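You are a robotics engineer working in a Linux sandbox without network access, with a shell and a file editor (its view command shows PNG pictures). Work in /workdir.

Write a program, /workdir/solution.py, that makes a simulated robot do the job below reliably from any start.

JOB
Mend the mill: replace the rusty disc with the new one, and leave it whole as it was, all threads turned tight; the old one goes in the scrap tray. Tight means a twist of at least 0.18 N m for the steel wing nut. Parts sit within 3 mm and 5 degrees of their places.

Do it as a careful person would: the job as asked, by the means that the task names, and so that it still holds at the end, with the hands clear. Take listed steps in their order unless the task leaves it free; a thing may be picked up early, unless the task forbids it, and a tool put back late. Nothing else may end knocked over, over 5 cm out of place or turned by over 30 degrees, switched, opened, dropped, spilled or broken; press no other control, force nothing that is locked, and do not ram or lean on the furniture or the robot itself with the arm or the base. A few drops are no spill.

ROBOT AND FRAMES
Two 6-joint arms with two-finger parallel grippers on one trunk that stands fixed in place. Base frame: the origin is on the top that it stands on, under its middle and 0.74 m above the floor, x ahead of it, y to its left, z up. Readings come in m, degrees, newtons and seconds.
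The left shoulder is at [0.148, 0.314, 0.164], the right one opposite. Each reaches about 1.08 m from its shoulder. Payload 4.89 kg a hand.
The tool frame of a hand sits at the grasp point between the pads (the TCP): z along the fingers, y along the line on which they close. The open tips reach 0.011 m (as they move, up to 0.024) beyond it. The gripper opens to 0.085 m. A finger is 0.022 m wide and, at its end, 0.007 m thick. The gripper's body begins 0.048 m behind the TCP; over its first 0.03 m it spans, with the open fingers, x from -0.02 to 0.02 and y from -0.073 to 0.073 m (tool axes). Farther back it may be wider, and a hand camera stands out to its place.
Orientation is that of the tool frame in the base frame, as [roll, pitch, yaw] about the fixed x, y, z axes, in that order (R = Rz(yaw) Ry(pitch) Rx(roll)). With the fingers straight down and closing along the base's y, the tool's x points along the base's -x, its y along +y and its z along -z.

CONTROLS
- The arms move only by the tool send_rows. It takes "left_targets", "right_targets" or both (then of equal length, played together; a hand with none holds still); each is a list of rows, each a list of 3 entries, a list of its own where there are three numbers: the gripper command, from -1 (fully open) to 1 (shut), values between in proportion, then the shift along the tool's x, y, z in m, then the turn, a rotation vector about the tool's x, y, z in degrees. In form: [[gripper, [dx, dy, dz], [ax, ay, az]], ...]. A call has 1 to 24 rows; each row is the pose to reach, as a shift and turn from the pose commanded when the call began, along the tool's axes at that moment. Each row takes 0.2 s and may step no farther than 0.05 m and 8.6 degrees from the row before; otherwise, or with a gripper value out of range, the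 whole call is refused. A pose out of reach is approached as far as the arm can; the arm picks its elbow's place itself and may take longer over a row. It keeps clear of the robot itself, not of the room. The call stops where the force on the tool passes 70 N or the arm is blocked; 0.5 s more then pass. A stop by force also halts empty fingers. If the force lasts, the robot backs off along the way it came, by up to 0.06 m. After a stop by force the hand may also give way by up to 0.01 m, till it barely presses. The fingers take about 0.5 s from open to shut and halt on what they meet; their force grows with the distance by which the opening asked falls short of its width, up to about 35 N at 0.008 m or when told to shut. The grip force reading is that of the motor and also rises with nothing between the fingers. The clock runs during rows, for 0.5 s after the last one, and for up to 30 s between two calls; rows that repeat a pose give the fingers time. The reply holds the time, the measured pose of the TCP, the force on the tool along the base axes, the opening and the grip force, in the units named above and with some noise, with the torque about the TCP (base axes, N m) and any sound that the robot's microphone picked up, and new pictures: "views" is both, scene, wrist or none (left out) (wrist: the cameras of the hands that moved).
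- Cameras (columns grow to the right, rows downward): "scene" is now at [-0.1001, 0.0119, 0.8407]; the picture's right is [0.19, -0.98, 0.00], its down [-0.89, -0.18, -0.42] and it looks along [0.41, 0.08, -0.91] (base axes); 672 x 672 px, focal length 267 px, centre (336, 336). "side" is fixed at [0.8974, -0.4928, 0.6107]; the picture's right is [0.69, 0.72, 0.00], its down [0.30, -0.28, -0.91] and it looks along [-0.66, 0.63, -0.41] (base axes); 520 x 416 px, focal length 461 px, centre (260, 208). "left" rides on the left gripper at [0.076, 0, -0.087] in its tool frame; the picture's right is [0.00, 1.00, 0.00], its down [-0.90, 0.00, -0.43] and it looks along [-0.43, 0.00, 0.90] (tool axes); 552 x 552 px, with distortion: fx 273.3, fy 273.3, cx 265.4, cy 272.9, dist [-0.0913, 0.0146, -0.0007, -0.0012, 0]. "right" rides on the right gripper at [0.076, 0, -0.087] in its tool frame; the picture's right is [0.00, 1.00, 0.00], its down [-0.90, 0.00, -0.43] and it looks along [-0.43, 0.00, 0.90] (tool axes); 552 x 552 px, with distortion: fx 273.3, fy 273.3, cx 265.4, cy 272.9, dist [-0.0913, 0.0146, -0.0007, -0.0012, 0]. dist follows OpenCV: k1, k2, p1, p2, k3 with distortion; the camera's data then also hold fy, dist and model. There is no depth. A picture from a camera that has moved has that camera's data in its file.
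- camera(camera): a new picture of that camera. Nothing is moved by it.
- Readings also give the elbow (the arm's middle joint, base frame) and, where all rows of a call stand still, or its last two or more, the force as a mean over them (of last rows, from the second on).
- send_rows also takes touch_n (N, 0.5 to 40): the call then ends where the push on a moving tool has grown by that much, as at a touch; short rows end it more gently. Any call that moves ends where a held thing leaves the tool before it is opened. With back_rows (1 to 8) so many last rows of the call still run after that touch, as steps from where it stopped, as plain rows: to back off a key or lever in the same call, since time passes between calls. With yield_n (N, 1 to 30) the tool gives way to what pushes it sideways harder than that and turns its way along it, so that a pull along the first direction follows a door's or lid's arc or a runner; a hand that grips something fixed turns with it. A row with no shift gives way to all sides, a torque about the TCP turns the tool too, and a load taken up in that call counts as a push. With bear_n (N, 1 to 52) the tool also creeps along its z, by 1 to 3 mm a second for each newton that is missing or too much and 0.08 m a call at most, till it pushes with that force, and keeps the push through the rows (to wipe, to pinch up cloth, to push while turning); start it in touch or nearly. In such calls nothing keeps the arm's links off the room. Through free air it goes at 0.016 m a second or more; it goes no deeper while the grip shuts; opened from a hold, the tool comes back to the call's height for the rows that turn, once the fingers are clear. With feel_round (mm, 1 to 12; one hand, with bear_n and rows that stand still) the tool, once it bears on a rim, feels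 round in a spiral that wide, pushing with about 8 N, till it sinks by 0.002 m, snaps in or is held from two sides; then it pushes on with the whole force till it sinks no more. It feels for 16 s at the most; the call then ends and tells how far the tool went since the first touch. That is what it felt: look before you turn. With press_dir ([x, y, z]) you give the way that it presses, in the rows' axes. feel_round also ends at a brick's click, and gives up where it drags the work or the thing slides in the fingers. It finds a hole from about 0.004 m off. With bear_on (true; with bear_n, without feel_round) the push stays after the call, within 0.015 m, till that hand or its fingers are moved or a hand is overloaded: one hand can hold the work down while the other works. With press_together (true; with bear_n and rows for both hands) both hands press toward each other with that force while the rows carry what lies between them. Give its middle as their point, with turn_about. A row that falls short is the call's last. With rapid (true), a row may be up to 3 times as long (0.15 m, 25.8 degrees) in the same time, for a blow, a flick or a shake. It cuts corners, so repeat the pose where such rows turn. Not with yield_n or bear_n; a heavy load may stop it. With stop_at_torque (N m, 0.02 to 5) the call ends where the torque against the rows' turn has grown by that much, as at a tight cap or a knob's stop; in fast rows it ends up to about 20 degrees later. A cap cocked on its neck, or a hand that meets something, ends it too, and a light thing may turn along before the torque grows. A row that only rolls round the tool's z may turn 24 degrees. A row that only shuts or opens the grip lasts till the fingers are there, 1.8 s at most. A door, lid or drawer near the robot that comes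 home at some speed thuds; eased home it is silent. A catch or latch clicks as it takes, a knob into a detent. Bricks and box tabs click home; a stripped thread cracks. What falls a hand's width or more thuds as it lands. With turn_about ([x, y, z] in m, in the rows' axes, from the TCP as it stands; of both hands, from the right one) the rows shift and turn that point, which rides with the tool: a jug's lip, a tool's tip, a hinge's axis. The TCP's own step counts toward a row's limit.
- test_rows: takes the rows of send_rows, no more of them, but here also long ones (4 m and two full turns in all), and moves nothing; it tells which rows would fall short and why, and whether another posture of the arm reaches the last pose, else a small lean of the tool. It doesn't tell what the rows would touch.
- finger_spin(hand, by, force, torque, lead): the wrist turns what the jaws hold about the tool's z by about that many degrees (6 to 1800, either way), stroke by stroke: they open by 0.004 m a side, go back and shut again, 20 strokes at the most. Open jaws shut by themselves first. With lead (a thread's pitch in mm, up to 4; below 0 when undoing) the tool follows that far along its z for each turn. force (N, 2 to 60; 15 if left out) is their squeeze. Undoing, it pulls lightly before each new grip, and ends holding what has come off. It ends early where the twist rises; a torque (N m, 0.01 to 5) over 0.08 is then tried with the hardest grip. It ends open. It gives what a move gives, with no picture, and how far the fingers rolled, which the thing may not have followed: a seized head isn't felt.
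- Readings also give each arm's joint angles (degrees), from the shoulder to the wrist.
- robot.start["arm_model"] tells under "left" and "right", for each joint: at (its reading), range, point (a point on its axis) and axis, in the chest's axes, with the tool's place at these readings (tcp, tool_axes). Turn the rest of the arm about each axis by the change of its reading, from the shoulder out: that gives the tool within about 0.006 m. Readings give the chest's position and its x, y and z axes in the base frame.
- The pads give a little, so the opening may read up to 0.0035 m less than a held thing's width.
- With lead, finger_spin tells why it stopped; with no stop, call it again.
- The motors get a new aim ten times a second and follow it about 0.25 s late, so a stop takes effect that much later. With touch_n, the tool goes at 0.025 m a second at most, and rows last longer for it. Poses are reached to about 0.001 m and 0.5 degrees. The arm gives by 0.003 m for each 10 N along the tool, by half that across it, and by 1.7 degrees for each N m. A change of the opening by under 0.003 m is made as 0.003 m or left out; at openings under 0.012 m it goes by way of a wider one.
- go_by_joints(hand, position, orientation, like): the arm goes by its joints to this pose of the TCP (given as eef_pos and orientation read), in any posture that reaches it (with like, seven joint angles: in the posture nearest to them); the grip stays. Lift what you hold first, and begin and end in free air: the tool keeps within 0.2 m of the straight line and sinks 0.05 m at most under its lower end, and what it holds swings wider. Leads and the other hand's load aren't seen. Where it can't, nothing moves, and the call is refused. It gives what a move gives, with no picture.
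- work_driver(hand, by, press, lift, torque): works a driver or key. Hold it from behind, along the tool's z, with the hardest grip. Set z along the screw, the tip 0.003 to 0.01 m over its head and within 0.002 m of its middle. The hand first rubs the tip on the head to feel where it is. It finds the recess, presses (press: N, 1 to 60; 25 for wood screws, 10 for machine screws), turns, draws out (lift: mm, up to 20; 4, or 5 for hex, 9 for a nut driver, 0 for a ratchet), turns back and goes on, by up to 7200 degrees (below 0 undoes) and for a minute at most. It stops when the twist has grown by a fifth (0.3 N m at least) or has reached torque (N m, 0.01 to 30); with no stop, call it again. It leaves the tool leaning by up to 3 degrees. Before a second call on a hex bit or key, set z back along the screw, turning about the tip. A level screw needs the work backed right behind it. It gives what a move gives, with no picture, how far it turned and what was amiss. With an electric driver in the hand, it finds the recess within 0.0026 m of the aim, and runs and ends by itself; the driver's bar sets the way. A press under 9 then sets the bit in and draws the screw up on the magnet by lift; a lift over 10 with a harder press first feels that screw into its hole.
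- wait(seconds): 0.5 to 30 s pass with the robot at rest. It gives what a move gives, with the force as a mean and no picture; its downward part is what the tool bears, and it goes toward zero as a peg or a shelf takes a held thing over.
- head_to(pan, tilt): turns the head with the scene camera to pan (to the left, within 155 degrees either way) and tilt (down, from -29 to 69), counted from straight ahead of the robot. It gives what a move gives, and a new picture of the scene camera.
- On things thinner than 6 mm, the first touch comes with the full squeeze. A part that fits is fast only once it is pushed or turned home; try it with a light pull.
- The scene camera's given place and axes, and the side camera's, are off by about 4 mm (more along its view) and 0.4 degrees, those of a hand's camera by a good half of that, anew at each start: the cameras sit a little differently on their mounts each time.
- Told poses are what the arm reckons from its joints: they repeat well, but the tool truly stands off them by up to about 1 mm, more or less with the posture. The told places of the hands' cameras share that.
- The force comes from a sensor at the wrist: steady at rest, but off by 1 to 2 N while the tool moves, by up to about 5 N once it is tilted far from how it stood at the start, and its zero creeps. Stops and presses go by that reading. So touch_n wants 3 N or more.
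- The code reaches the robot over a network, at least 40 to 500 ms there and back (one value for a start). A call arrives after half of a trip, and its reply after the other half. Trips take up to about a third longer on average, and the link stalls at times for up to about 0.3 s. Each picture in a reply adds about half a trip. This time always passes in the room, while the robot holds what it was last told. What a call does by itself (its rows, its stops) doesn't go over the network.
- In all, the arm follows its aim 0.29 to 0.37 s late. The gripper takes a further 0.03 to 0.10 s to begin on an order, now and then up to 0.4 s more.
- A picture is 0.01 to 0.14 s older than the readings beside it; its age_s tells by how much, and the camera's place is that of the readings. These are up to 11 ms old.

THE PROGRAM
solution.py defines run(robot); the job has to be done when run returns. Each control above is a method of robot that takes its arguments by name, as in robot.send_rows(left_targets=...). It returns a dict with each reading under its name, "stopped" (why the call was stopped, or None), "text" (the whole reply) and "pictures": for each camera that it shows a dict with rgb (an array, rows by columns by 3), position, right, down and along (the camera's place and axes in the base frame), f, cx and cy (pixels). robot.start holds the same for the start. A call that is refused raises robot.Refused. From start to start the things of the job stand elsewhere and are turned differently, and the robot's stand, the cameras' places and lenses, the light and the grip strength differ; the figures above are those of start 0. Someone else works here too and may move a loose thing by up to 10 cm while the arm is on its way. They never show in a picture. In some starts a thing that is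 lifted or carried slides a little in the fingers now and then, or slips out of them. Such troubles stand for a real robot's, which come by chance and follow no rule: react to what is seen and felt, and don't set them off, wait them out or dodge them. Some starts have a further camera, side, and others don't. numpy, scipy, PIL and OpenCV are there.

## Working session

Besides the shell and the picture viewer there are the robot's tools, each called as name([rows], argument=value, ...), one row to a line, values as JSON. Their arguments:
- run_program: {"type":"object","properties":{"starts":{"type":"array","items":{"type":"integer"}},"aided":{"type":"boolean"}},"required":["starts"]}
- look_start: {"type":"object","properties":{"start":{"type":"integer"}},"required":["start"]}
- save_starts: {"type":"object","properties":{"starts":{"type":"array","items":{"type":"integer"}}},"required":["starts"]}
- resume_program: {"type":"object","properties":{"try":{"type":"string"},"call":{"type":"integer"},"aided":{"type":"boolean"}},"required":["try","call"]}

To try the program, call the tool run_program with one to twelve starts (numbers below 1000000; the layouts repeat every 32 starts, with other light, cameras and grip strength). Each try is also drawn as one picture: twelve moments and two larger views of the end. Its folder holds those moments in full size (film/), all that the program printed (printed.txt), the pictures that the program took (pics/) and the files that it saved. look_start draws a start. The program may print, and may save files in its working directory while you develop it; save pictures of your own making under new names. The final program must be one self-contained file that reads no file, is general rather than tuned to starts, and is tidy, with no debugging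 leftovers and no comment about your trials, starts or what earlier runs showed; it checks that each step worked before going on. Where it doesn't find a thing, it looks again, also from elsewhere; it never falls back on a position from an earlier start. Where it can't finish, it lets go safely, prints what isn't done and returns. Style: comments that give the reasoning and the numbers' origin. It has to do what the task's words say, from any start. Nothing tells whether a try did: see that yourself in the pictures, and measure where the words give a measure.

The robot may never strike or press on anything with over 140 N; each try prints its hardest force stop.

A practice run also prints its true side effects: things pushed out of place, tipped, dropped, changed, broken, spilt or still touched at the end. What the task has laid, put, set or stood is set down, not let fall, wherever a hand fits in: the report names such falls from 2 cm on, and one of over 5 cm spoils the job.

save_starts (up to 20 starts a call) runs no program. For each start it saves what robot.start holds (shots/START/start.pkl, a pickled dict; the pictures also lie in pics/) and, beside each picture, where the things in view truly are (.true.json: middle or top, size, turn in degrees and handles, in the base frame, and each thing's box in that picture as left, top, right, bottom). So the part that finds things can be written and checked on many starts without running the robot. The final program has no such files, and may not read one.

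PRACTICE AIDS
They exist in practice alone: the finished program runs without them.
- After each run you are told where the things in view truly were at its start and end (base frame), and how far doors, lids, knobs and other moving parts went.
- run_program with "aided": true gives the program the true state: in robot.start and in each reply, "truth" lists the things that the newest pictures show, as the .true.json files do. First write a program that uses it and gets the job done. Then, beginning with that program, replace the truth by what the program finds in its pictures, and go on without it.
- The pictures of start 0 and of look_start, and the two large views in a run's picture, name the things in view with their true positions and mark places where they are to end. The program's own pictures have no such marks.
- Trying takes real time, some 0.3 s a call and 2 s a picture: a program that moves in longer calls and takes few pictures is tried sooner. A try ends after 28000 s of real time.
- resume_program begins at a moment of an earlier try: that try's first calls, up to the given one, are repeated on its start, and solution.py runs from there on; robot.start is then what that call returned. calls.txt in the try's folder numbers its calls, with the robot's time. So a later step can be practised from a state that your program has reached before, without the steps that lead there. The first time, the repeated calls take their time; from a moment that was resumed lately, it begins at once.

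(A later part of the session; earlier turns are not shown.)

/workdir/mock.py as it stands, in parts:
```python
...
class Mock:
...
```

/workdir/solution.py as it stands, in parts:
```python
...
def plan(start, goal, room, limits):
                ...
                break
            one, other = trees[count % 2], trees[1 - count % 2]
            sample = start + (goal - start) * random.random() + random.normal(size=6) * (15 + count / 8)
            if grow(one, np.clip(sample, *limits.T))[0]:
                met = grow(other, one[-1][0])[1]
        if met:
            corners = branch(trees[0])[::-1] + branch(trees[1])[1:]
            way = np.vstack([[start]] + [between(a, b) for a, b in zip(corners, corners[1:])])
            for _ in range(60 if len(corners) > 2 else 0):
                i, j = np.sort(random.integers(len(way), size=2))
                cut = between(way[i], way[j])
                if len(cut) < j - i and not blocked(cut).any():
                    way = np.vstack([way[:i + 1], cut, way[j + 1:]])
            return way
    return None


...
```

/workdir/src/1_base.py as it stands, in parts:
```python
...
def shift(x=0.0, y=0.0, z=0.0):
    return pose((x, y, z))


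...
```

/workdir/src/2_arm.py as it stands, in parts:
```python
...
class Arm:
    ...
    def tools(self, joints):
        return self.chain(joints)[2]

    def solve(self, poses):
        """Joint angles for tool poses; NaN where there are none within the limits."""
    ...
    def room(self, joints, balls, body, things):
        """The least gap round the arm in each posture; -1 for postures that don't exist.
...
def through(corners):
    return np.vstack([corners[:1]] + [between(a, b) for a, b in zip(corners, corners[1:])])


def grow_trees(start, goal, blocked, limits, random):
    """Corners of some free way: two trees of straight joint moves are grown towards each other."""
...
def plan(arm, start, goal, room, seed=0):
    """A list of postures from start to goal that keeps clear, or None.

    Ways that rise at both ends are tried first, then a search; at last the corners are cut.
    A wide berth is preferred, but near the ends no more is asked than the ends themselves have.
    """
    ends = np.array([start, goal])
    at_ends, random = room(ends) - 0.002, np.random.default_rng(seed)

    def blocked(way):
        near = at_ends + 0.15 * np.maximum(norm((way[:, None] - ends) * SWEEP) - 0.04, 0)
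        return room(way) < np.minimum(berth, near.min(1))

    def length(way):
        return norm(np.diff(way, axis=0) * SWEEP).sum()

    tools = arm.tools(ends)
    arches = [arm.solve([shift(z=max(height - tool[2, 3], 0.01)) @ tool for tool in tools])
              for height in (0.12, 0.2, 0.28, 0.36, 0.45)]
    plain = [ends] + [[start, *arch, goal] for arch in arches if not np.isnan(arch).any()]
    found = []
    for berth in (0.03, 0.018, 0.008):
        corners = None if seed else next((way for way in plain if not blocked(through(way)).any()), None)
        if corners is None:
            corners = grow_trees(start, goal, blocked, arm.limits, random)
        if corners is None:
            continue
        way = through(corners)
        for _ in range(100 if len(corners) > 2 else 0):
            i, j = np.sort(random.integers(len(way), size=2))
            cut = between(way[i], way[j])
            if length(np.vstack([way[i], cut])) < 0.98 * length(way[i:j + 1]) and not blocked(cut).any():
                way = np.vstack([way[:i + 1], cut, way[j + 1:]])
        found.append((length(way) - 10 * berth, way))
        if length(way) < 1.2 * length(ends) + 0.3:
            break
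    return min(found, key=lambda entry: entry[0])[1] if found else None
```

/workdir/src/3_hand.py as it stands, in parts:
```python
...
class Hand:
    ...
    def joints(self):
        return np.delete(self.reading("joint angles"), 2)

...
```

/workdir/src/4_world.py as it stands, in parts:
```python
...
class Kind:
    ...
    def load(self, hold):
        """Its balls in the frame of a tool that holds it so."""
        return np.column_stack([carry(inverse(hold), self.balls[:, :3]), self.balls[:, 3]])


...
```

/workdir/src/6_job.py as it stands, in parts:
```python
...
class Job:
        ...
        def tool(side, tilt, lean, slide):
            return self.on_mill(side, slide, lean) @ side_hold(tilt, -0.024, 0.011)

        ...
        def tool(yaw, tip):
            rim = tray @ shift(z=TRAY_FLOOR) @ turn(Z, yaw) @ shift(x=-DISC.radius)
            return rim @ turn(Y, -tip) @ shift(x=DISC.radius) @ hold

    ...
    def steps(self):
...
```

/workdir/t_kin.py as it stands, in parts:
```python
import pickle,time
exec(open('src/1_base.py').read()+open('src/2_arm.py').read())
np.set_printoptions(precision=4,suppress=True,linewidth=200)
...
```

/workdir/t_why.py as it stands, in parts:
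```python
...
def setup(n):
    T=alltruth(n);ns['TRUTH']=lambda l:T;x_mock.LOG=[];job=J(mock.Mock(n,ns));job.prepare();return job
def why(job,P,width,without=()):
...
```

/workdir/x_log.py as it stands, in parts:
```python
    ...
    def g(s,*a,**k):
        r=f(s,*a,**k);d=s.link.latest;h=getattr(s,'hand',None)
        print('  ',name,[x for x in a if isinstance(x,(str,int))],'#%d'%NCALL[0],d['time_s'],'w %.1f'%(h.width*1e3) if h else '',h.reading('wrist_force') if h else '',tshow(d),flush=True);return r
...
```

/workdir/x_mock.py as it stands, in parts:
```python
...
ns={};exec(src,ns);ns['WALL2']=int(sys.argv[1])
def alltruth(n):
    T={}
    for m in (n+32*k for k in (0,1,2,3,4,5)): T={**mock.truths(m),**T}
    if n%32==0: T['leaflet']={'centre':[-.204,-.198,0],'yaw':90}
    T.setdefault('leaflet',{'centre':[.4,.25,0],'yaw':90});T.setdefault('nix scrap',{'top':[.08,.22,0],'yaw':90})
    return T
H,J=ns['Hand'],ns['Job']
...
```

```bash
cd /workdir && python3 - <<'E'
s=open('src/2_arm.py').read()
s=s.replace('''    for berth in (0.03, 0.018, 0.008):
        corners = None if seed else next((way for way in plain if not blocked(through(way)).any()), None)
        if corners is None:
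            corners = grow_trees(start, goal, blocked, arm.limits, random)
''','''    for berth, search in ((0.03, seed), (0.018, seed), (0.018, True), (0.008, seed), (0.008, True)):
        if search:
            corners = grow_trees(start, goal, blocked, arm.limits, random)
        else:
            corners = next((way for way in plain if not blocked(through(way)).any()), None)
''')
s=s.replace("for _ in range(100 if","for _ in range(60 if")
open('src/2_arm.py','w').write(s)
E
cat > t_plan.py <<'E'
import sys;a=sys.argv[1:];sys.argv=['',0]
import x_mock
from x_mock import *
op=ns['plan'];og=ns['grow_trees'];G=[]
def gt(*k):
    r=og(*k);G.append('T' if r else 'F');return r
ns['grow_trees']=gt
def plan(arm,s,g,room,seed=0):
    t=time.time();G.clear();w=op(arm,s,g,room,seed);L=lambda w:ns['norm'](np.diff(w,axis=0)*ns['SWEEP']).sum()
    if G: print(''.join(G),'%.1fs'%(time.time()-t),s.round(),g.round(),w is not None and '%.2f/%.2f zmax %.2f xmin %.2f gap %.0f'%(L(w),L(np.array([s,g])),arm.tools(w)[:,2,3].max(),arm.tools(w)[:,0,3].min(),1e3*room(w).min()),sys._getframe(2).f_code.co_name)
    return w
ns['plan']=plan
for n in map(int,a):
    T=alltruth(n);ns['TRUTH']=lambda l:T;x_mock.LOG=[];job=J(mock.Mock(n,ns))
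    for name,f in job.steps():
        try:f()
        except ns['Trouble'] as e: print(name,e)
E
export OMP_NUM_THREADS=1 OPENBLAS_NUM_THREADS=1; python3 t_plan.py 19 3
```

```text
T 0.1s [ 71. -14. 148. 134.  90.  26.] [124.  31. 120.  82. 144. 163.] 0.95/0.94 zmax 0.06 xmin -0.06 gap 24 best
T 0.2s [ 77. -20. 147. 127.  90. -13.] [  76.   10.  112.  122.   90. -104.] 0.55/0.52 zmax 0.18 xmin -0.01 gap 21 best
TT 1.5s [ 87.  22.  89.  92. 106. -93.] [127.  19. 137.  90. 141. 161.] 1.40/0.78 zmax 0.23 xmin -0.02 gap 8 best
TT 3.8s [ 87.  22.  89.  92. 106. -93.] [127.  19. 137.  90. 141. 161.] 1.42/0.78 zmax 0.42 xmin -0.11 gap 12 travel
T 0.2s [132.  25. 131.  87. 136. 164.] [  69.  -11.  137.  134.   86. -110.] 1.16/0.99 zmax 0.14 xmin -0.06 gap 8 best
T 0.5s [132.  25. 131.  87. 136. 164.] [  69.  -16.  131.  124.   86. -111.] 1.12/1.01 zmax 0.19 xmin -0.06 gap 17 travel
T 0.2s [  78.   -7.  127.  138.  101. -101.] [ 94.  42.  78.  75. 136. 145.] 1.03/0.97 zmax 0.32 xmin 0.06 gap 17 best
T 0.7s [  78.   -7.  127.  138.  101. -101.] [ 94.  43.  78.  75. 136. 145.] 1.06/0.97 zmax 0.39 xmin 0.06 gap 15 travel
FT 6.2s [ 97.  48.  70.  70. 134. 148.] [125.  30. 121.  84. 143. 161.] 2.56/0.61 zmax 0.55 xmin -0.24 gap 9 travel
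TT 2.2s [120.  24. 127.  88. 147. 157.] [  78.   -7.  127.  138.  101. -101.] 1.12/0.81 zmax 0.25 xmin -0.02 gap 11 travel
yoke in the yoke sticks on its studs
T 1.0s [  63.  -19.  137.  134.   88. -116.] [132.  25. 131.  87. 136. 164.] 1.20/1.07 zmax 0.20 xmin -0.07 gap 17 travel
TT 4.7s [127.  19. 137.  90. 141. 161.] [ 87.  22.  89.  91. 106. -93.] 1.74/0.78 zmax 0.43 xmin -0.02 gap 17 travel
TT 4.9s [  78.   17.   90.   92.   93. -101.] [153.  25. 136.  86. 131. 170.] 1.63/1.03 zmax 0.40 xmin -0.10 gap 19 travel
T 0.8s [  44.   15.  118.  134.   90. -136.] [124.  32. 119.  82. 145. 163.] 1.42/1.07 zmax 0.07 xmin -0.06 gap 19 best
T 0.7s [  44.   15.  118.  134.   90. -136.] [ 77. -16. 147. 132.  90. -13.] 0.70/0.63 zmax 0.08 xmin -0.01 gap 17 travel
T 0.4s [ 77. -18. 146. 128.  90. -13.] [  77.   16.  104.  120.   90. -103.] 0.97/0.60 zmax 0.33 xmin -0.01 gap 19 best
TT 1.2s [ 87.  22.  90. 102. 106. -93.] [119.  22. 130.  83. 134. 165.] 1.68/0.71 zmax 0.17 xmin -0.02 gap 22 best
TT 4.1s [ 87.  22.  90. 102. 106. -93.] [120.  22. 130.  83. 133. 165.] 1.58/0.71 zmax 0.49 xmin -0.05 gap 11 travel
TT 1.6s [124.  28. 124.  81. 129. 167.] [ 82.  15.  95.  87. 100. -98.] 1.61/0.72 zmax 0.19 xmin -0.07 gap 22 best
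TT 0.8s [124.  28. 124.  81. 129. 167.] [  73.   -2.  126.  129.   89. -107.] 1.10/0.86 zmax 0.14 xmin -0.06 gap 8 best
T 0.9s [124.  28. 124.  81. 129. 167.] [  73.   -5.  120.  120.   89. -107.] 1.22/0.87 zmax 0.21 xmin -0.07 gap 17 travel
TT 1.7s [ 83.  16.  95.  87. 100. -97.] [152.  21. 144.  88. 148. 169.] 1.60/1.01 zmax 0.26 xmin -0.04 gap 10 best
TT 4.1s [ 83.  16.  95.  87. 100. -97.] [152.  21. 144.  88. 147. 169.] 1.54/1.01 zmax 0.25 xmin -0.04 gap 9 travel
TT 2.0s [159.  29. 137.  87. 140. 171.] [  77.   24.   84.   94.   98. -103.] 1.94/1.12 zmax 0.26 xmin -0.11 gap 12 best
TT 5.4s [159.  29. 137.  87. 140. 171.] [  77.   24.   84.   94.   98. -103.] 2.11/1.13 zmax 0.49 xmin -0.16 gap 14 travel
T 0.6s [ 84.  15.  95.  96. 110. -96.] [ 92.  40.  76.  85. 127. 136.] 0.63/0.56 zmax 0.23 xmin 0.04 gap 12 travel
TT 6.0s [ 95.  44.  70.  81. 125. 139.] [123.  27. 122.  90. 143. 154.] 2.01/0.63 zmax 0.32 xmin -0.06 gap 9 travel
TT 3.8s [118.  22. 128.  95. 147. 150.] [ 84.  15.  95.  96. 110. -96.] 1.47/0.67 zmax 0.45 xmin -0.06 gap 13 travel
yoke in the yoke sticks on its studs
TT 3.0s [  77.   24.   84.   94.   98. -103.] [124.  28. 124.  81. 129. 167.] 1.59/0.80 zmax 0.19 xmin -0.07 gap 17 travel
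TT 3.5s [120.  22. 130.  83. 133. 165.] [ 87.  22.  90. 102. 106. -93.] 1.55/0.71 zmax 0.26 xmin -0.02 gap 9 travel
TT 5.7s [  79.   23.   81.   89.   93. -100.] [159.  29. 137.  87. 140. 171.] 1.86/1.13 zmax 0.40 xmin -0.09 gap 14 travel
TT 4.6s [152.  21. 144.  88. 147. 169.] [ 83.  16.  95.  87. 100. -97.] 1.57/1.01 zmax 0.30 xmin -0.04 gap 8 travel
```

```bash
cd /workdir && cat > t.py <<'E'
from t_why import *
np.set_printoptions(precision=0,suppress=True,linewidth=200)
job=setup(3);arm=job.hand.arm
for s,g in (([87,22,90,102,106,-93],[120,22,130,83,133,165]),([95,44,70,81,125,139],[123,27,122,90,143,154])):
    ends=np.array([s,g],float);tools=arm.tools(ends)
    for h in (.2,.36):
        arch=arm.solve([shift(z=max(h-t[2,3],.01))@t for t in tools]);print(arch)
        w=through([ends[0],*arch,ends[1]]);print(h,[why(job,p,.032) for p in arm.tools(w[::len(w)//14])])
E
python3 t.py
```

```text
[[ 87.  20.  87.  97. 106. -93.]
 [120.   4. 123.  57. 133. 165.]]
0.2 ['nut 10 18', 'post2 24', 'post2 -2', 'post2 -16', 'post2 -29', 'post2 -45', 'post2 -57', 'post2 -39', 'post2 -22', 'post2 4', 'post2 31', 'room3 41', 'room3 41', 'room3 41', 'room0 29']
[[ 87.  18.  66.  74. 106. -93.]
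 [120.  -6. 106.  31. 133. 165.]]
0.36 ['nut 10 18', 'post2 48', 'post2 54', 'post2 31', 'post2 -16', 'post2 -44', 'post2 -51', 'post2 -25', 'post2 -3', 'post2 23', 'room3 41', 'post2 36', 'post2 38', 'room3 41', 'room0 28']
[[ 95.  39.  62.  68. 125. 139.]
 [123.  10. 115.  66. 143. 154.]]
0.2 ['post2 25', 'other 30', 'post2 36', 'post2 13', 'post2 -8', 'post2 -30', 'post2 -56', 'post2 -38', 'post2 -18', 'post2 1', 'post2 13', 'post2 37', 'room3 41', 'room3 41', 'post1 25', 'post1 25']
[[ 95.  40.  37.  44. 125. 139.]
 [123.   1.  99.  41. 143. 154.]]
0.36 ['post2 25', 'other 18', 'other 17', 'other 26', 'post2 33', 'post2 6', 'post2 -23', 'post2 -53', 'post2 -36', 'post2 -22', 'post2 23', 'post2 32', 'room3 41', 'post1 26', 'post1 26']
```

```bash
cd /workdir && python3 - <<'E'
s=open('src/2_arm.py').read()
i,j=s.index("    tools = arm.tools(ends)"),s.index("    found = []")
s=s[:i]+'''    plain, side = [ends], np.sign(arm.shoulder[1])
    for height, aside in product((0.12, 0.2, 0.28, 0.36, 0.45), (-1, 0.12, 0.22)):
        up = [shift(z=max(height - tool[2, 3], 0.01)) @ tool for tool in arm.tools(ends)]
        over = [shift(y=side * max(aside - side * tool[1, 3], 0)) @ tool for tool in up]
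        arch = arm.solve([up[0], *over, up[1]])
        plain.append([start, *arch[~np.isnan(arch[:, 0])], goal])
'''+s[j:]
s=s.replace("Ways that rise at both ends are tried first, then a search; at last the corners are cut.","First tried are ways that rise at both ends and pass the pole on the arm's own side, then a\n    search; at last the corners are cut.")
s=s.replace("next((way for way in plain if not blocked(through(way)).any()), None)","next((way for way in plain\n                            if not any(blocked(through(way)[::step]).any() for step in (6, 1))), None)")
open('src/2_arm.py','w').write(s)
E
export OMP_NUM_THREADS=1 OPENBLAS_NUM_THREADS=1; time python3 t_plan.py 19 3 | grep -v best
```

```text
TT 3.7s [ 87.  22.  89.  92. 106. -93.] [127.  19. 137.  90. 141. 161.] 1.51/0.78 zmax 0.25 xmin -0.02 gap 8 travel
T 0.7s [  78.   -7.  127.  138.  101. -101.] [ 94.  43.  78.  75. 136. 145.] 1.06/0.97 zmax 0.39 xmin 0.06 gap 15 travel
FT 6.4s [ 97.  48.  70.  70. 134. 148.] [125.  30. 121.  84. 143. 161.] 2.56/0.61 zmax 0.55 xmin -0.24 gap 9 travel
yoke in the yoke sticks on its studs
TT 5.1s [127.  19. 137.  90. 141. 161.] [ 87.  22.  89.  91. 106. -93.] 1.71/0.78 zmax 0.33 xmin -0.07 gap 17 travel
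TT 4.9s [  78.   17.   90.   92.   93. -101.] [153.  25. 136.  86. 131. 170.] 1.86/1.03 zmax 0.26 xmin -0.07 gap 19 travel
TT 3.4s [ 87.  22.  90. 102. 106. -93.] [120.  22. 130.  83. 133. 165.] 1.47/0.71 zmax 0.29 xmin -0.04 gap 10 travel
TT 5.1s [ 83.  16.  95.  87. 100. -97.] [152.  21. 144.  88. 147. 169.] 1.60/1.01 zmax 0.38 xmin -0.07 gap 9 travel
TT 5.6s [159.  29. 137.  87. 140. 171.] [  77.   24.   84.   94.   98. -103.] 1.88/1.13 zmax 0.21 xmin -0.08 gap 14 travel
T 0.6s [ 84.  15.  95.  96. 110. -96.] [ 92.  40.  76.  85. 127. 136.] 0.63/0.56 zmax 0.23 xmin 0.04 gap 12 travel
TT 5.6s [ 95.  44.  70.  81. 125. 139.] [123.  27. 122.  90. 143. 154.] 2.01/0.63 zmax 0.32 xmin -0.06 gap 9 travel
TT 3.7s [118.  22. 128.  95. 147. 150.] [ 84.  15.  95.  96. 110. -96.] 1.36/0.67 zmax 0.38 xmin -0.04 gap 15 travel
yoke in the yoke sticks on its studs
TT 3.7s [  77.   24.   84.   94.   98. -103.] [124.  28. 124.  81. 129. 167.] 1.59/0.80 zmax 0.19 xmin -0.07 gap 17 travel
TT 4.1s [120.  22. 130.  83. 133. 165.] [ 87.  22.  90. 102. 106. -93.] 1.44/0.71 zmax 0.43 xmin -0.02 gap 9 travel
TT 3.9s [  79.   23.   81.   89.   93. -100.] [159.  29. 137.  87. 140. 171.] 2.01/1.13 zmax 0.27 xmin -0.08 gap 14 travel
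TT 4.5s [152.  21. 144.  88. 147. 169.] [ 83.  16.  95.  87. 100. -97.] 1.75/1.01 zmax 0.38 xmin -0.05 gap 13 travel
real	1m24.156s
user	1m23.702s
sys	0m0.437s
```

```bash
cd /workdir && cat > t.py <<'E'
from t_why import *
np.set_printoptions(precision=0,suppress=True,linewidth=200)
job=setup(3);arm=job.hand.arm
for s,g in (([87,22,90,102,106,-93],[120,22,130,83,133,165]),([95,44,70,81,125,139],[123,27,122,90,143,154])):
    ends=np.array([s,g],float);tools=arm.tools(ends);print(tools[:,:3,3]*1e3)
    for h,aside in ((.2,.22),(.36,.22)):
        up = [shift(z=max(h - tool[2, 3], 0.01)) @ tool for tool in tools]
        over = [shift(y=-max(aside + tool[1, 3], 0)) @ tool for tool in up]
        arch=arm.solve([up[0],*over,up[1]]);print(arch)
        w=through([ends[0],*arch[~np.isnan(arch[:,0])],ends[1]]);print(h,[why(job,p,.032) for p in arm.tools(w[::len(w)//16])])
E
python3 t.py
```

```text
[[  23.  164.  165.]
 [ -20. -219.   55.]]
[[ 87.  20.  87.  97. 106. -93.]
 [ 82. -38. 136.  90. 107. -98.]
 [120.   4. 123.  57. 133. 165.]
 [120.   4. 123.  57. 133. 165.]]
0.2 ['nut 10 18', 'post2 8', 'post2 -15', 'post2 -10', 'post2 -6', 'post2 7', 'post2 46', 'room3 72', 'room3 71', 'room3 68', 'room3 60', 'room3 53', 'room3 47', 'room3 43', 'room3 41', 'room3 41', 'room3 41']
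[[ 87.  18.  66.  74. 106. -93.]
 [ 82. -36. 112.  67. 107. -98.]
 [120.  -6. 106.  31. 133. 165.]
 [120.  -6. 106.  31. 133. 165.]]
0.36 ['nut 10 18', 'post2 51', 'post2 49', 'post2 21', 'post2 26', 'post2 30', 'post2 55', 'room3 72', 'room3 70', 'room3 64', 'room3 54', 'room3 46', 'room3 42', 'room3 41', 'post2 35', 'room3 41', 'room0 24']
[[  10.  207.   90.]
 [ -65. -118.   46.]]
[[ 95.  39.  62.  68. 125. 139.]
 [102. -16. 128.  76. 121. 146.]
 [132.   3. 122.  61. 135. 160.]
 [123.  10. 115.  66. 143. 154.]]
0.2 ['post2 25', 'other 31', 'post2 36', 'post2 33', 'post2 29', 'post2 -14', 'post2 -62', 'post2 -37', 'post2 9', 'post2 46', 'room3 51', 'room3 44', 'room3 41', 'room3 41', 'room3 41', 'room3 41', 'room3 41', 'post1 23']
[[ 95.  40.  37.  44. 125. 139.]
 [102. -20. 106.  50. 121. 146.]
 [132.  -6. 105.  35. 135. 160.]
 [123.   1.  99.  41. 143. 154.]]
0.36 ['post2 25', 'other 17', 'other 20', 'other 35', 'post2 56', 'post2 11', 'post2 -50', 'post2 -52', 'post2 -20', 'post2 30', 'room3 47', 'room3 41', 'room3 41', 'room3 41', 'post2 32', 'room3 41', 'post1 22']
```

```bash
cd /workdir && python3 - <<'E'
s=open('src/2_arm.py').read()
i,j=s.index("    plain, side = [ends]"),s.index("    found = []")
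s=s[:i]+'''    def leave(tool, height, ahead):
        """Poses that take the tool up, before the pole, and over to the arm's own side of it."""
        side, poses = np.sign(arm.shoulder[1]), [shift(z=max(height - tool[2, 3], 0.01)) @ tool]
        if ahead and side * tool[1, 3] < 0.1:
            poses.append(shift(x=max(ahead - tool[0, 3], 0)) @ poses[0])
            poses.append(shift(y=side * 0.1 - tool[1, 3]) @ poses[1])
        return [joints for joints in arm.solve(poses) if not np.isnan(joints[0])]

    first, last = arm.tools(ends)
    plain = [ends] + [[start, *leave(first, *how), *leave(last, *how)[::-1], goal]
                      for how in product((0.12, 0.2, 0.28, 0.36, 0.45), (0, 0.08, 0.16))]
'''+s[j:]
open('src/2_arm.py','w').write(s)
E
export OMP_NUM_THREADS=1 OPENBLAS_NUM_THREADS=1; time python3 t_plan.py 19 3 | grep -v best
```

```text
TT 3.8s [ 87.  22.  89.  92. 106. -93.] [127.  19. 137.  90. 141. 161.] 1.42/0.78 zmax 0.42 xmin -0.11 gap 12 travel
T 0.8s [  78.   -7.  127.  138.  101. -101.] [ 94.  43.  78.  75. 136. 145.] 1.06/0.97 zmax 0.39 xmin 0.06 gap 15 travel
FT 6.5s [ 97.  48.  70.  70. 134. 148.] [125.  30. 121.  84. 143. 161.] 2.56/0.61 zmax 0.55 xmin -0.24 gap 9 travel
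yoke in the yoke sticks on its studs
TT 4.9s [127.  19. 137.  90. 141. 161.] [ 87.  22.  89.  91. 106. -93.] 1.74/0.78 zmax 0.43 xmin -0.02 gap 17 travel
TT 4.8s [  78.   17.   90.   92.   93. -101.] [153.  25. 136.  86. 131. 170.] 1.63/1.03 zmax 0.40 xmin -0.10 gap 19 travel
TT 4.1s [ 87.  22.  90. 102. 106. -93.] [120.  22. 130.  83. 133. 165.] 1.58/0.71 zmax 0.49 xmin -0.05 gap 11 travel
T 0.8s [124.  28. 124.  81. 129. 167.] [  73.   -5.  120.  120.   89. -107.] 1.22/0.87 zmax 0.21 xmin -0.07 gap 17 travel
TT 3.8s [ 83.  16.  95.  87. 100. -97.] [152.  21. 144.  88. 147. 169.] 1.54/1.01 zmax 0.25 xmin -0.04 gap 9 travel
TT 4.7s [159.  29. 137.  87. 140. 171.] [  77.   24.   84.   94.   98. -103.] 2.11/1.13 zmax 0.49 xmin -0.16 gap 14 travel
T 0.5s [ 84.  15.  95.  96. 110. -96.] [ 92.  40.  76.  85. 127. 136.] 0.63/0.56 zmax 0.23 xmin 0.04 gap 12 travel
TT 5.2s [ 95.  44.  70.  81. 125. 139.] [123.  27. 122.  90. 143. 154.] 2.01/0.63 zmax 0.32 xmin -0.06 gap 9 travel
TT 3.2s [118.  22. 128.  95. 147. 150.] [ 84.  15.  95.  96. 110. -96.] 1.47/0.67 zmax 0.45 xmin -0.06 gap 13 travel
yoke in the yoke sticks on its studs
TT 2.6s [  77.   24.   84.   94.   98. -103.] [124.  28. 124.  81. 129. 167.] 1.59/0.80 zmax 0.19 xmin -0.07 gap 17 travel
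TT 3.1s [120.  22. 130.  83. 133. 165.] [ 87.  22.  90. 102. 106. -93.] 1.55/0.71 zmax 0.26 xmin -0.02 gap 9 travel
TT 5.1s [  79.   23.   81.   89.   93. -100.] [159.  29. 137.  87. 140. 171.] 1.86/1.13 zmax 0.40 xmin -0.09 gap 14 travel
TT 4.4s [152.  21. 144.  88. 147. 169.] [ 83.  16.  95.  87. 100. -97.] 1.57/1.01 zmax 0.30 xmin -0.04 gap 8 travel
real	1m21.542s
user	1m21.104s
sys	0m0.416s
```

```bash
cd /workdir && cat > t.py <<'E'
from t_why import *
np.set_printoptions(precision=0,suppress=True,linewidth=200)
job=setup(3);arm=job.hand.arm
def leave(tool, height, ahead):
        side, poses = np.sign(arm.shoulder[1]), [shift(z=max(height - tool[2, 3], 0.01)) @ tool]
        if ahead and side * tool[1, 3] < 0.1:
            poses.append(shift(x=max(ahead - tool[0, 3], 0)) @ poses[0])
            poses.append(shift(y=side * 0.1 - tool[1, 3]) @ poses[1])
        return [joints for joints in arm.solve(poses) if not np.isnan(joints[0])]
for s,g in (([87,22,90,102,106,-93],[120,22,130,83,133,165]),([95,44,70,81,125,139],[123,27,122,90,143,154])):
    ends=np.array([s,g],float);a,b=arm.tools(ends)
    for how in ((.28,.16),(.36,.08)):
        c=[ends[0],*leave(a,*how),*leave(b,*how)[::-1],ends[1]];print(np.array(c))
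        w=through(c);print(how,[why(job,p,.032) for p in arm.tools(w[::len(w)//20])])
E
python3 t.py
```

```text
[[  87.   22.   90.  102.  106.  -93.]
 [  87.   18.   78.   86.  106.  -93.]
 [  74.   17.   80.   91.  108. -106.]
 [  63.  -21.  118.   95.  109. -118.]
 [ 120.   -2.  115.   44.  133.  165.]
 [ 120.   22.  130.   83.  133.  165.]]
(0.28, 0.16) ['nut 10 18', 'post2 41', 'room3 72', 'mill0 24', 'mill0 26', 'mill0 32', 'mill0 46', 'mill0 77', 'room3 80', 'room3 78', 'post2 52', 'post2 2', 'post2 -26', 'post2 8', 'room3 50', 'room3 44', 'room3 41', 'room3 41', 'room3 41', 'room3 41', 'room0 15']
[[  87.   22.   90.  102.  106.  -93.]
 [  87.   18.   66.   74.  106.  -93.]
 [  82.   17.   68.   77.  107.  -98.]
 [  76.  -20.  105.   78.  108. -105.]
 [ 120.   -6.  106.   31.  133.  165.]
 [ 120.   22.  130.   83.  133.  165.]]
(0.36, 0.08) ['nut 10 18', 'post2 48', 'post2 54', 'room3 71', 'post2 69', 'post2 60', 'post2 65', 'post2 70', 'post2 73', 'post2 62', 'post2 19', 'post2 -12', 'post2 3', 'post2 45', 'room3 45', 'room3 42', 'room3 41', 'post2 35', 'post2 41', 'room3 41', 'room0 17']
[[ 95.  44.  70.  81. 125. 139.]
 [ 95.  38.  52.  57. 125. 139.]
 [ 83.  33.  62.  70. 131. 126.]
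 [ 78. -10. 115.  84. 133. 119.]
 [123.   4. 108.  53. 143. 154.]
 [123.  27. 122.  90. 143. 154.]]
(0.28, 0.16) ['post2 25', 'other 25', 'other 28', 'other 13', 'other 16', 'mill0 41', 'mill0 35', 'mill0 41', 'mill0 45', 'post2 39', 'post2 34', 'post2 33', 'post2 25', 'post2 -21', 'post2 -49', 'post2 -12', 'post2 3', 'post2 8', 'post2 38', 'room3 41', 'room3 41', 'post1 24']
[[ 95.  44.  70.  81. 125. 139.]
 [ 95.  40.  37.  44. 125. 139.]
 [ 90.  36.  44.  51. 128. 133.]
 [ 89.  -9. 100.  62. 128. 133.]
 [123.   1.  99.  41. 143. 154.]
 [123.  27. 122.  90. 143. 154.]]
(0.36, 0.08) ['post2 25', 'other 19', 'other 16', 'other 23', 'other 13', 'other 20', 'other 54', 'post2 57', 'post2 21', 'post2 -6', 'post2 -14', 'post2 -23', 'post2 -53', 'post2 -16', 'post2 11', 'post2 11', 'post2 28', 'post2 38', 'room3 41', 'post1 21']
```

```bash
cd /workdir && python3 - <<'E'
s=open('src/2_arm.py').read()
i,j=s.index("    def leave("),s.index("    found = []")
s=s[:i]+'''    def leave(tool, height, aside):
        """Postures that take the tool up, before the pole, and over to the arm's own side of it."""
        side, poses = np.sign(arm.shoulder[1]), [shift(z=max(height - tool[2, 3], 0.01)) @ tool]
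        if aside and side * tool[1, 3] < 0.05:
            poses.append(shift(x=max(0.1 - tool[0, 3], 0)) @ poses[-1])
            poses.append(shift(y=side * 0.08 - tool[1, 3]) @ poses[-1])
        if aside and side * tool[1, 3] < aside:
            poses.append(shift(y=side * aside - poses[-1][1, 3]) @ poses[-1])
        return [joints for joints in arm.solve(poses) if not np.isnan(joints[0])]

    first, last = arm.tools(ends)
    plain = [ends] + [[start, *leave(first, *how), *leave(last, *how)[::-1], goal]
                      for how in product((0.12, 0.2, 0.28, 0.36, 0.45), (0, 0.14, 0.24))]
'''+s[j:]
open('src/2_arm.py','w').write(s)
E
export OMP_NUM_THREADS=1 OPENBLAS_NUM_THREADS=1; time python3 t_plan.py 19 3 | grep -v best
```

```text
TT 4.1s [ 87.  22.  89.  92. 106. -93.] [127.  19. 137.  90. 141. 161.] 1.50/0.78 zmax 0.32 xmin -0.03 gap 17 travel
T 0.6s [  78.   -7.  127.  138.  101. -101.] [ 94.  43.  78.  75. 136. 145.] 1.06/0.97 zmax 0.39 xmin 0.06 gap 15 travel
FT 5.5s [ 97.  48.  70.  70. 134. 148.] [125.  30. 121.  84. 143. 161.] 2.56/0.61 zmax 0.55 xmin -0.24 gap 9 travel
yoke in the yoke sticks on its studs
TT 3.2s [127.  19. 137.  90. 141. 161.] [ 87.  22.  89.  91. 106. -93.] 1.51/0.78 zmax 0.23 xmin -0.02 gap 9 travel
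TT 4.3s [  78.   17.   90.   92.   93. -101.] [153.  25. 136.  86. 131. 170.] 1.78/1.03 zmax 0.28 xmin -0.07 gap 19 travel
TT 3.9s [ 87.  22.  90. 102. 106. -93.] [120.  22. 130.  83. 133. 165.] 1.67/0.71 zmax 0.30 xmin -0.02 gap 11 travel
T 1.8s [124.  28. 124.  81. 129. 167.] [  73.   -5.  120.  120.   89. -107.] 1.32/0.87 zmax 0.26 xmin -0.06 gap 12 travel
TT 4.2s [ 83.  16.  95.  87. 100. -97.] [152.  21. 144.  88. 147. 169.] 1.71/1.01 zmax 0.28 xmin -0.04 gap 13 travel
TT 5.9s [159.  29. 137.  87. 140. 171.] [  77.   24.   84.   94.   98. -103.] 1.96/1.13 zmax 0.23 xmin -0.08 gap 14 travel
T 0.6s [ 84.  15.  95.  96. 110. -96.] [ 92.  40.  76.  85. 127. 136.] 0.63/0.56 zmax 0.23 xmin 0.04 gap 12 travel
TT 5.7s [ 95.  44.  70.  81. 125. 139.] [123.  27. 122.  90. 143. 154.] 2.01/0.63 zmax 0.32 xmin -0.06 gap 9 travel
TT 3.7s [118.  22. 128.  95. 147. 150.] [ 84.  15.  95.  96. 110. -96.] 1.36/0.67 zmax 0.38 xmin -0.04 gap 15 travel
yoke in the yoke sticks on its studs
TT 4.8s [  77.   24.   84.   94.   98. -103.] [124.  28. 124.  81. 129. 167.] 1.58/0.80 zmax 0.20 xmin -0.06 gap 10 travel
TT 4.0s [120.  22. 130.  83. 133. 165.] [ 87.  22.  90. 102. 106. -93.] 1.53/0.71 zmax 0.21 xmin -0.02 gap 11 travel
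TT 3.7s [  79.   23.   81.   89.   93. -100.] [159.  29. 137.  87. 140. 171.] 2.08/1.13 zmax 0.24 xmin -0.08 gap 14 travel
TT 4.1s [152.  21. 144.  88. 147. 169.] [ 83.  16.  95.  87. 100. -97.] 1.66/1.01 zmax 0.31 xmin -0.05 gap 13 travel
real	1m20.655s
user	1m20.226s
sys	0m0.408s
```

```bash
cd /workdir && sed -i 's/if length(way) < 1.2 \* length(ends) + 0.3:/if length(way) < 1.6 * length(ends) + 0.6:/' src/2_arm.py && python3 - <<'E'
import pickle,numpy as np
np.set_printoptions(precision=2,suppress=True,linewidth=200)
for s in list(range(0,32,2))+[32,33]:
    d=pickle.load(open(f'/workdir/shots/{s}/start.pkl','rb'))
    print(s,[int(x) for x in np.delete(d['left_joint angles'],2)],np.array(d['left_eef_pos']),[int(x) for x in np.delete(d['right_joint angles'],2)],np.array(d['right_eef_pos']),np.array(d['left_elbow'])[:2],d['pictures']['right']['rgb'].shape[0],d['pictures']['right']['f'],d['pictures']['left']['f'])
print(d['pictures']['left'].keys())
E
```

```text
0 [-39, -10, 87, 76, 90, -39] [0.46 0.57 0.43] [41, 8, 79, 87, 90, 41] [0.39 0.04 0.36] [0.   0.36] 552 273.3 273.3
2 [38, 19, 65, 84, 89, 38] [ 0.47 -0.08  0.36] [0, -5, 93, 88, 90, 0] [ 0.51 -0.28  0.36] [0.17 0.33] 552 273.3 273.3
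4 [35, 17, 55, 73, 89, 35] [ 0.47 -0.04  0.44] [-39, -7, 86, 79, 90, -39] [ 0.48 -0.59  0.42] [0.16 0.34] 552 273.3 273.3
6 [10, 1, 81, 82, 90, 10] [0.53 0.2  0.4 ] [2, -6, 89, 82, 90, 2] [ 0.49 -0.27  0.39] [0.07 0.41] 552 273.3 273.3
8 [44, 12, 64, 77, 90, 44] [ 0.38 -0.08  0.42] [-42, -5, 94, 89, 90, -43] [ 0.48 -0.63  0.35] [0.12 0.35] 552 273.3 273.3
10 [-13, -13, 98, 85, 90, -13] [0.47 0.38 0.37] [0, -5, 91, 86, 90, 0] [ 0.51 -0.28  0.37] [-0.04  0.39] 552 273.3 273.3
12 [38, 20, 58, 78, 90, 38] [ 0.47 -0.08  0.4 ] [-34, -8, 88, 79, 89, -34] [ 0.48 -0.55  0.41] [0.17 0.32] 552 273.3 273.3
14 [43, 11, 73, 84, 90, 43] [ 0.38 -0.07  0.37] [-26, -18, 96, 78, 90, -26] [ 0.43 -0.46  0.41] [0.12 0.36] 552 273.3 273.3
16 [-31, -14, 99, 85, 90, -31] [0.46 0.51 0.37] [0, -5, 92, 87, 90, 0] [ 0.51 -0.28  0.37] [-0.03  0.36] 552 273.3 273.3
18 [24, 2, 80, 82, 89, 24] [0.47 0.09 0.4 ] [0, -7, 80, 73, 90, 0] [ 0.48 -0.29  0.46] [0.07 0.41] 552 273.3 273.3
20 [29, 22, 58, 81, 90, 29] [ 0.56 -0.02  0.37] [-36, -15, 98, 83, 89, -36] [ 0.44 -0.54  0.38] [0.2  0.33] 552 273.3 273.3
22 [-7, -14, 91, 76, 90, -7] [0.45 0.34 0.42] [0, -4, 82, 78, 89, 0] [ 0.51 -0.28  0.42] [-0.04  0.4 ] 552 273.3 273.3
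24 [7, -1, 82, 80, 89, 7] [0.51 0.23 0.41] [10, 1, 79, 80, 90, 10] [ 0.52 -0.2   0.41] [0.05 0.41] 552 273.3 273.3
26 [7, -1, 79, 78, 90, 7] [0.51 0.23 0.43] [0, -3, 81, 78, 90, 0] [ 0.51 -0.28  0.43] [0.05 0.41] 552 273.3 273.3
28 [13, -8, 81, 73, 89, 13] [0.43 0.19 0.46] [0, -3, 80, 77, 89, 0] [ 0.51 -0.28  0.43] [0.   0.43] 552 273.3 273.3
30 [8, -1, 85, 83, 90, 8] [0.52 0.22 0.39] [0, -4, 88, 83, 90, 0] [ 0.51 -0.28  0.39] [0.05 0.41] 552 273.3 273.3
32 [-26, -18, 98, 80, 90, -26] [0.43 0.46 0.39] [41, 8, 72, 81, 90, 41] [0.39 0.05 0.4 ] [-0.06  0.35] 552 273.3 273.3
33 [19, -3, 80, 77, 90, 19] [0.45 0.14 0.43] [0, -3, 81, 77, 90, 0] [ 0.51 -0.28  0.43] [0.04 0.42] 552 273.3 273.3
dict_keys(['position', 'right', 'down', 'along', 'f', 'cx', 'cy', 'fy', 'dist', 'model', 'age_s', 'rgb'])
```

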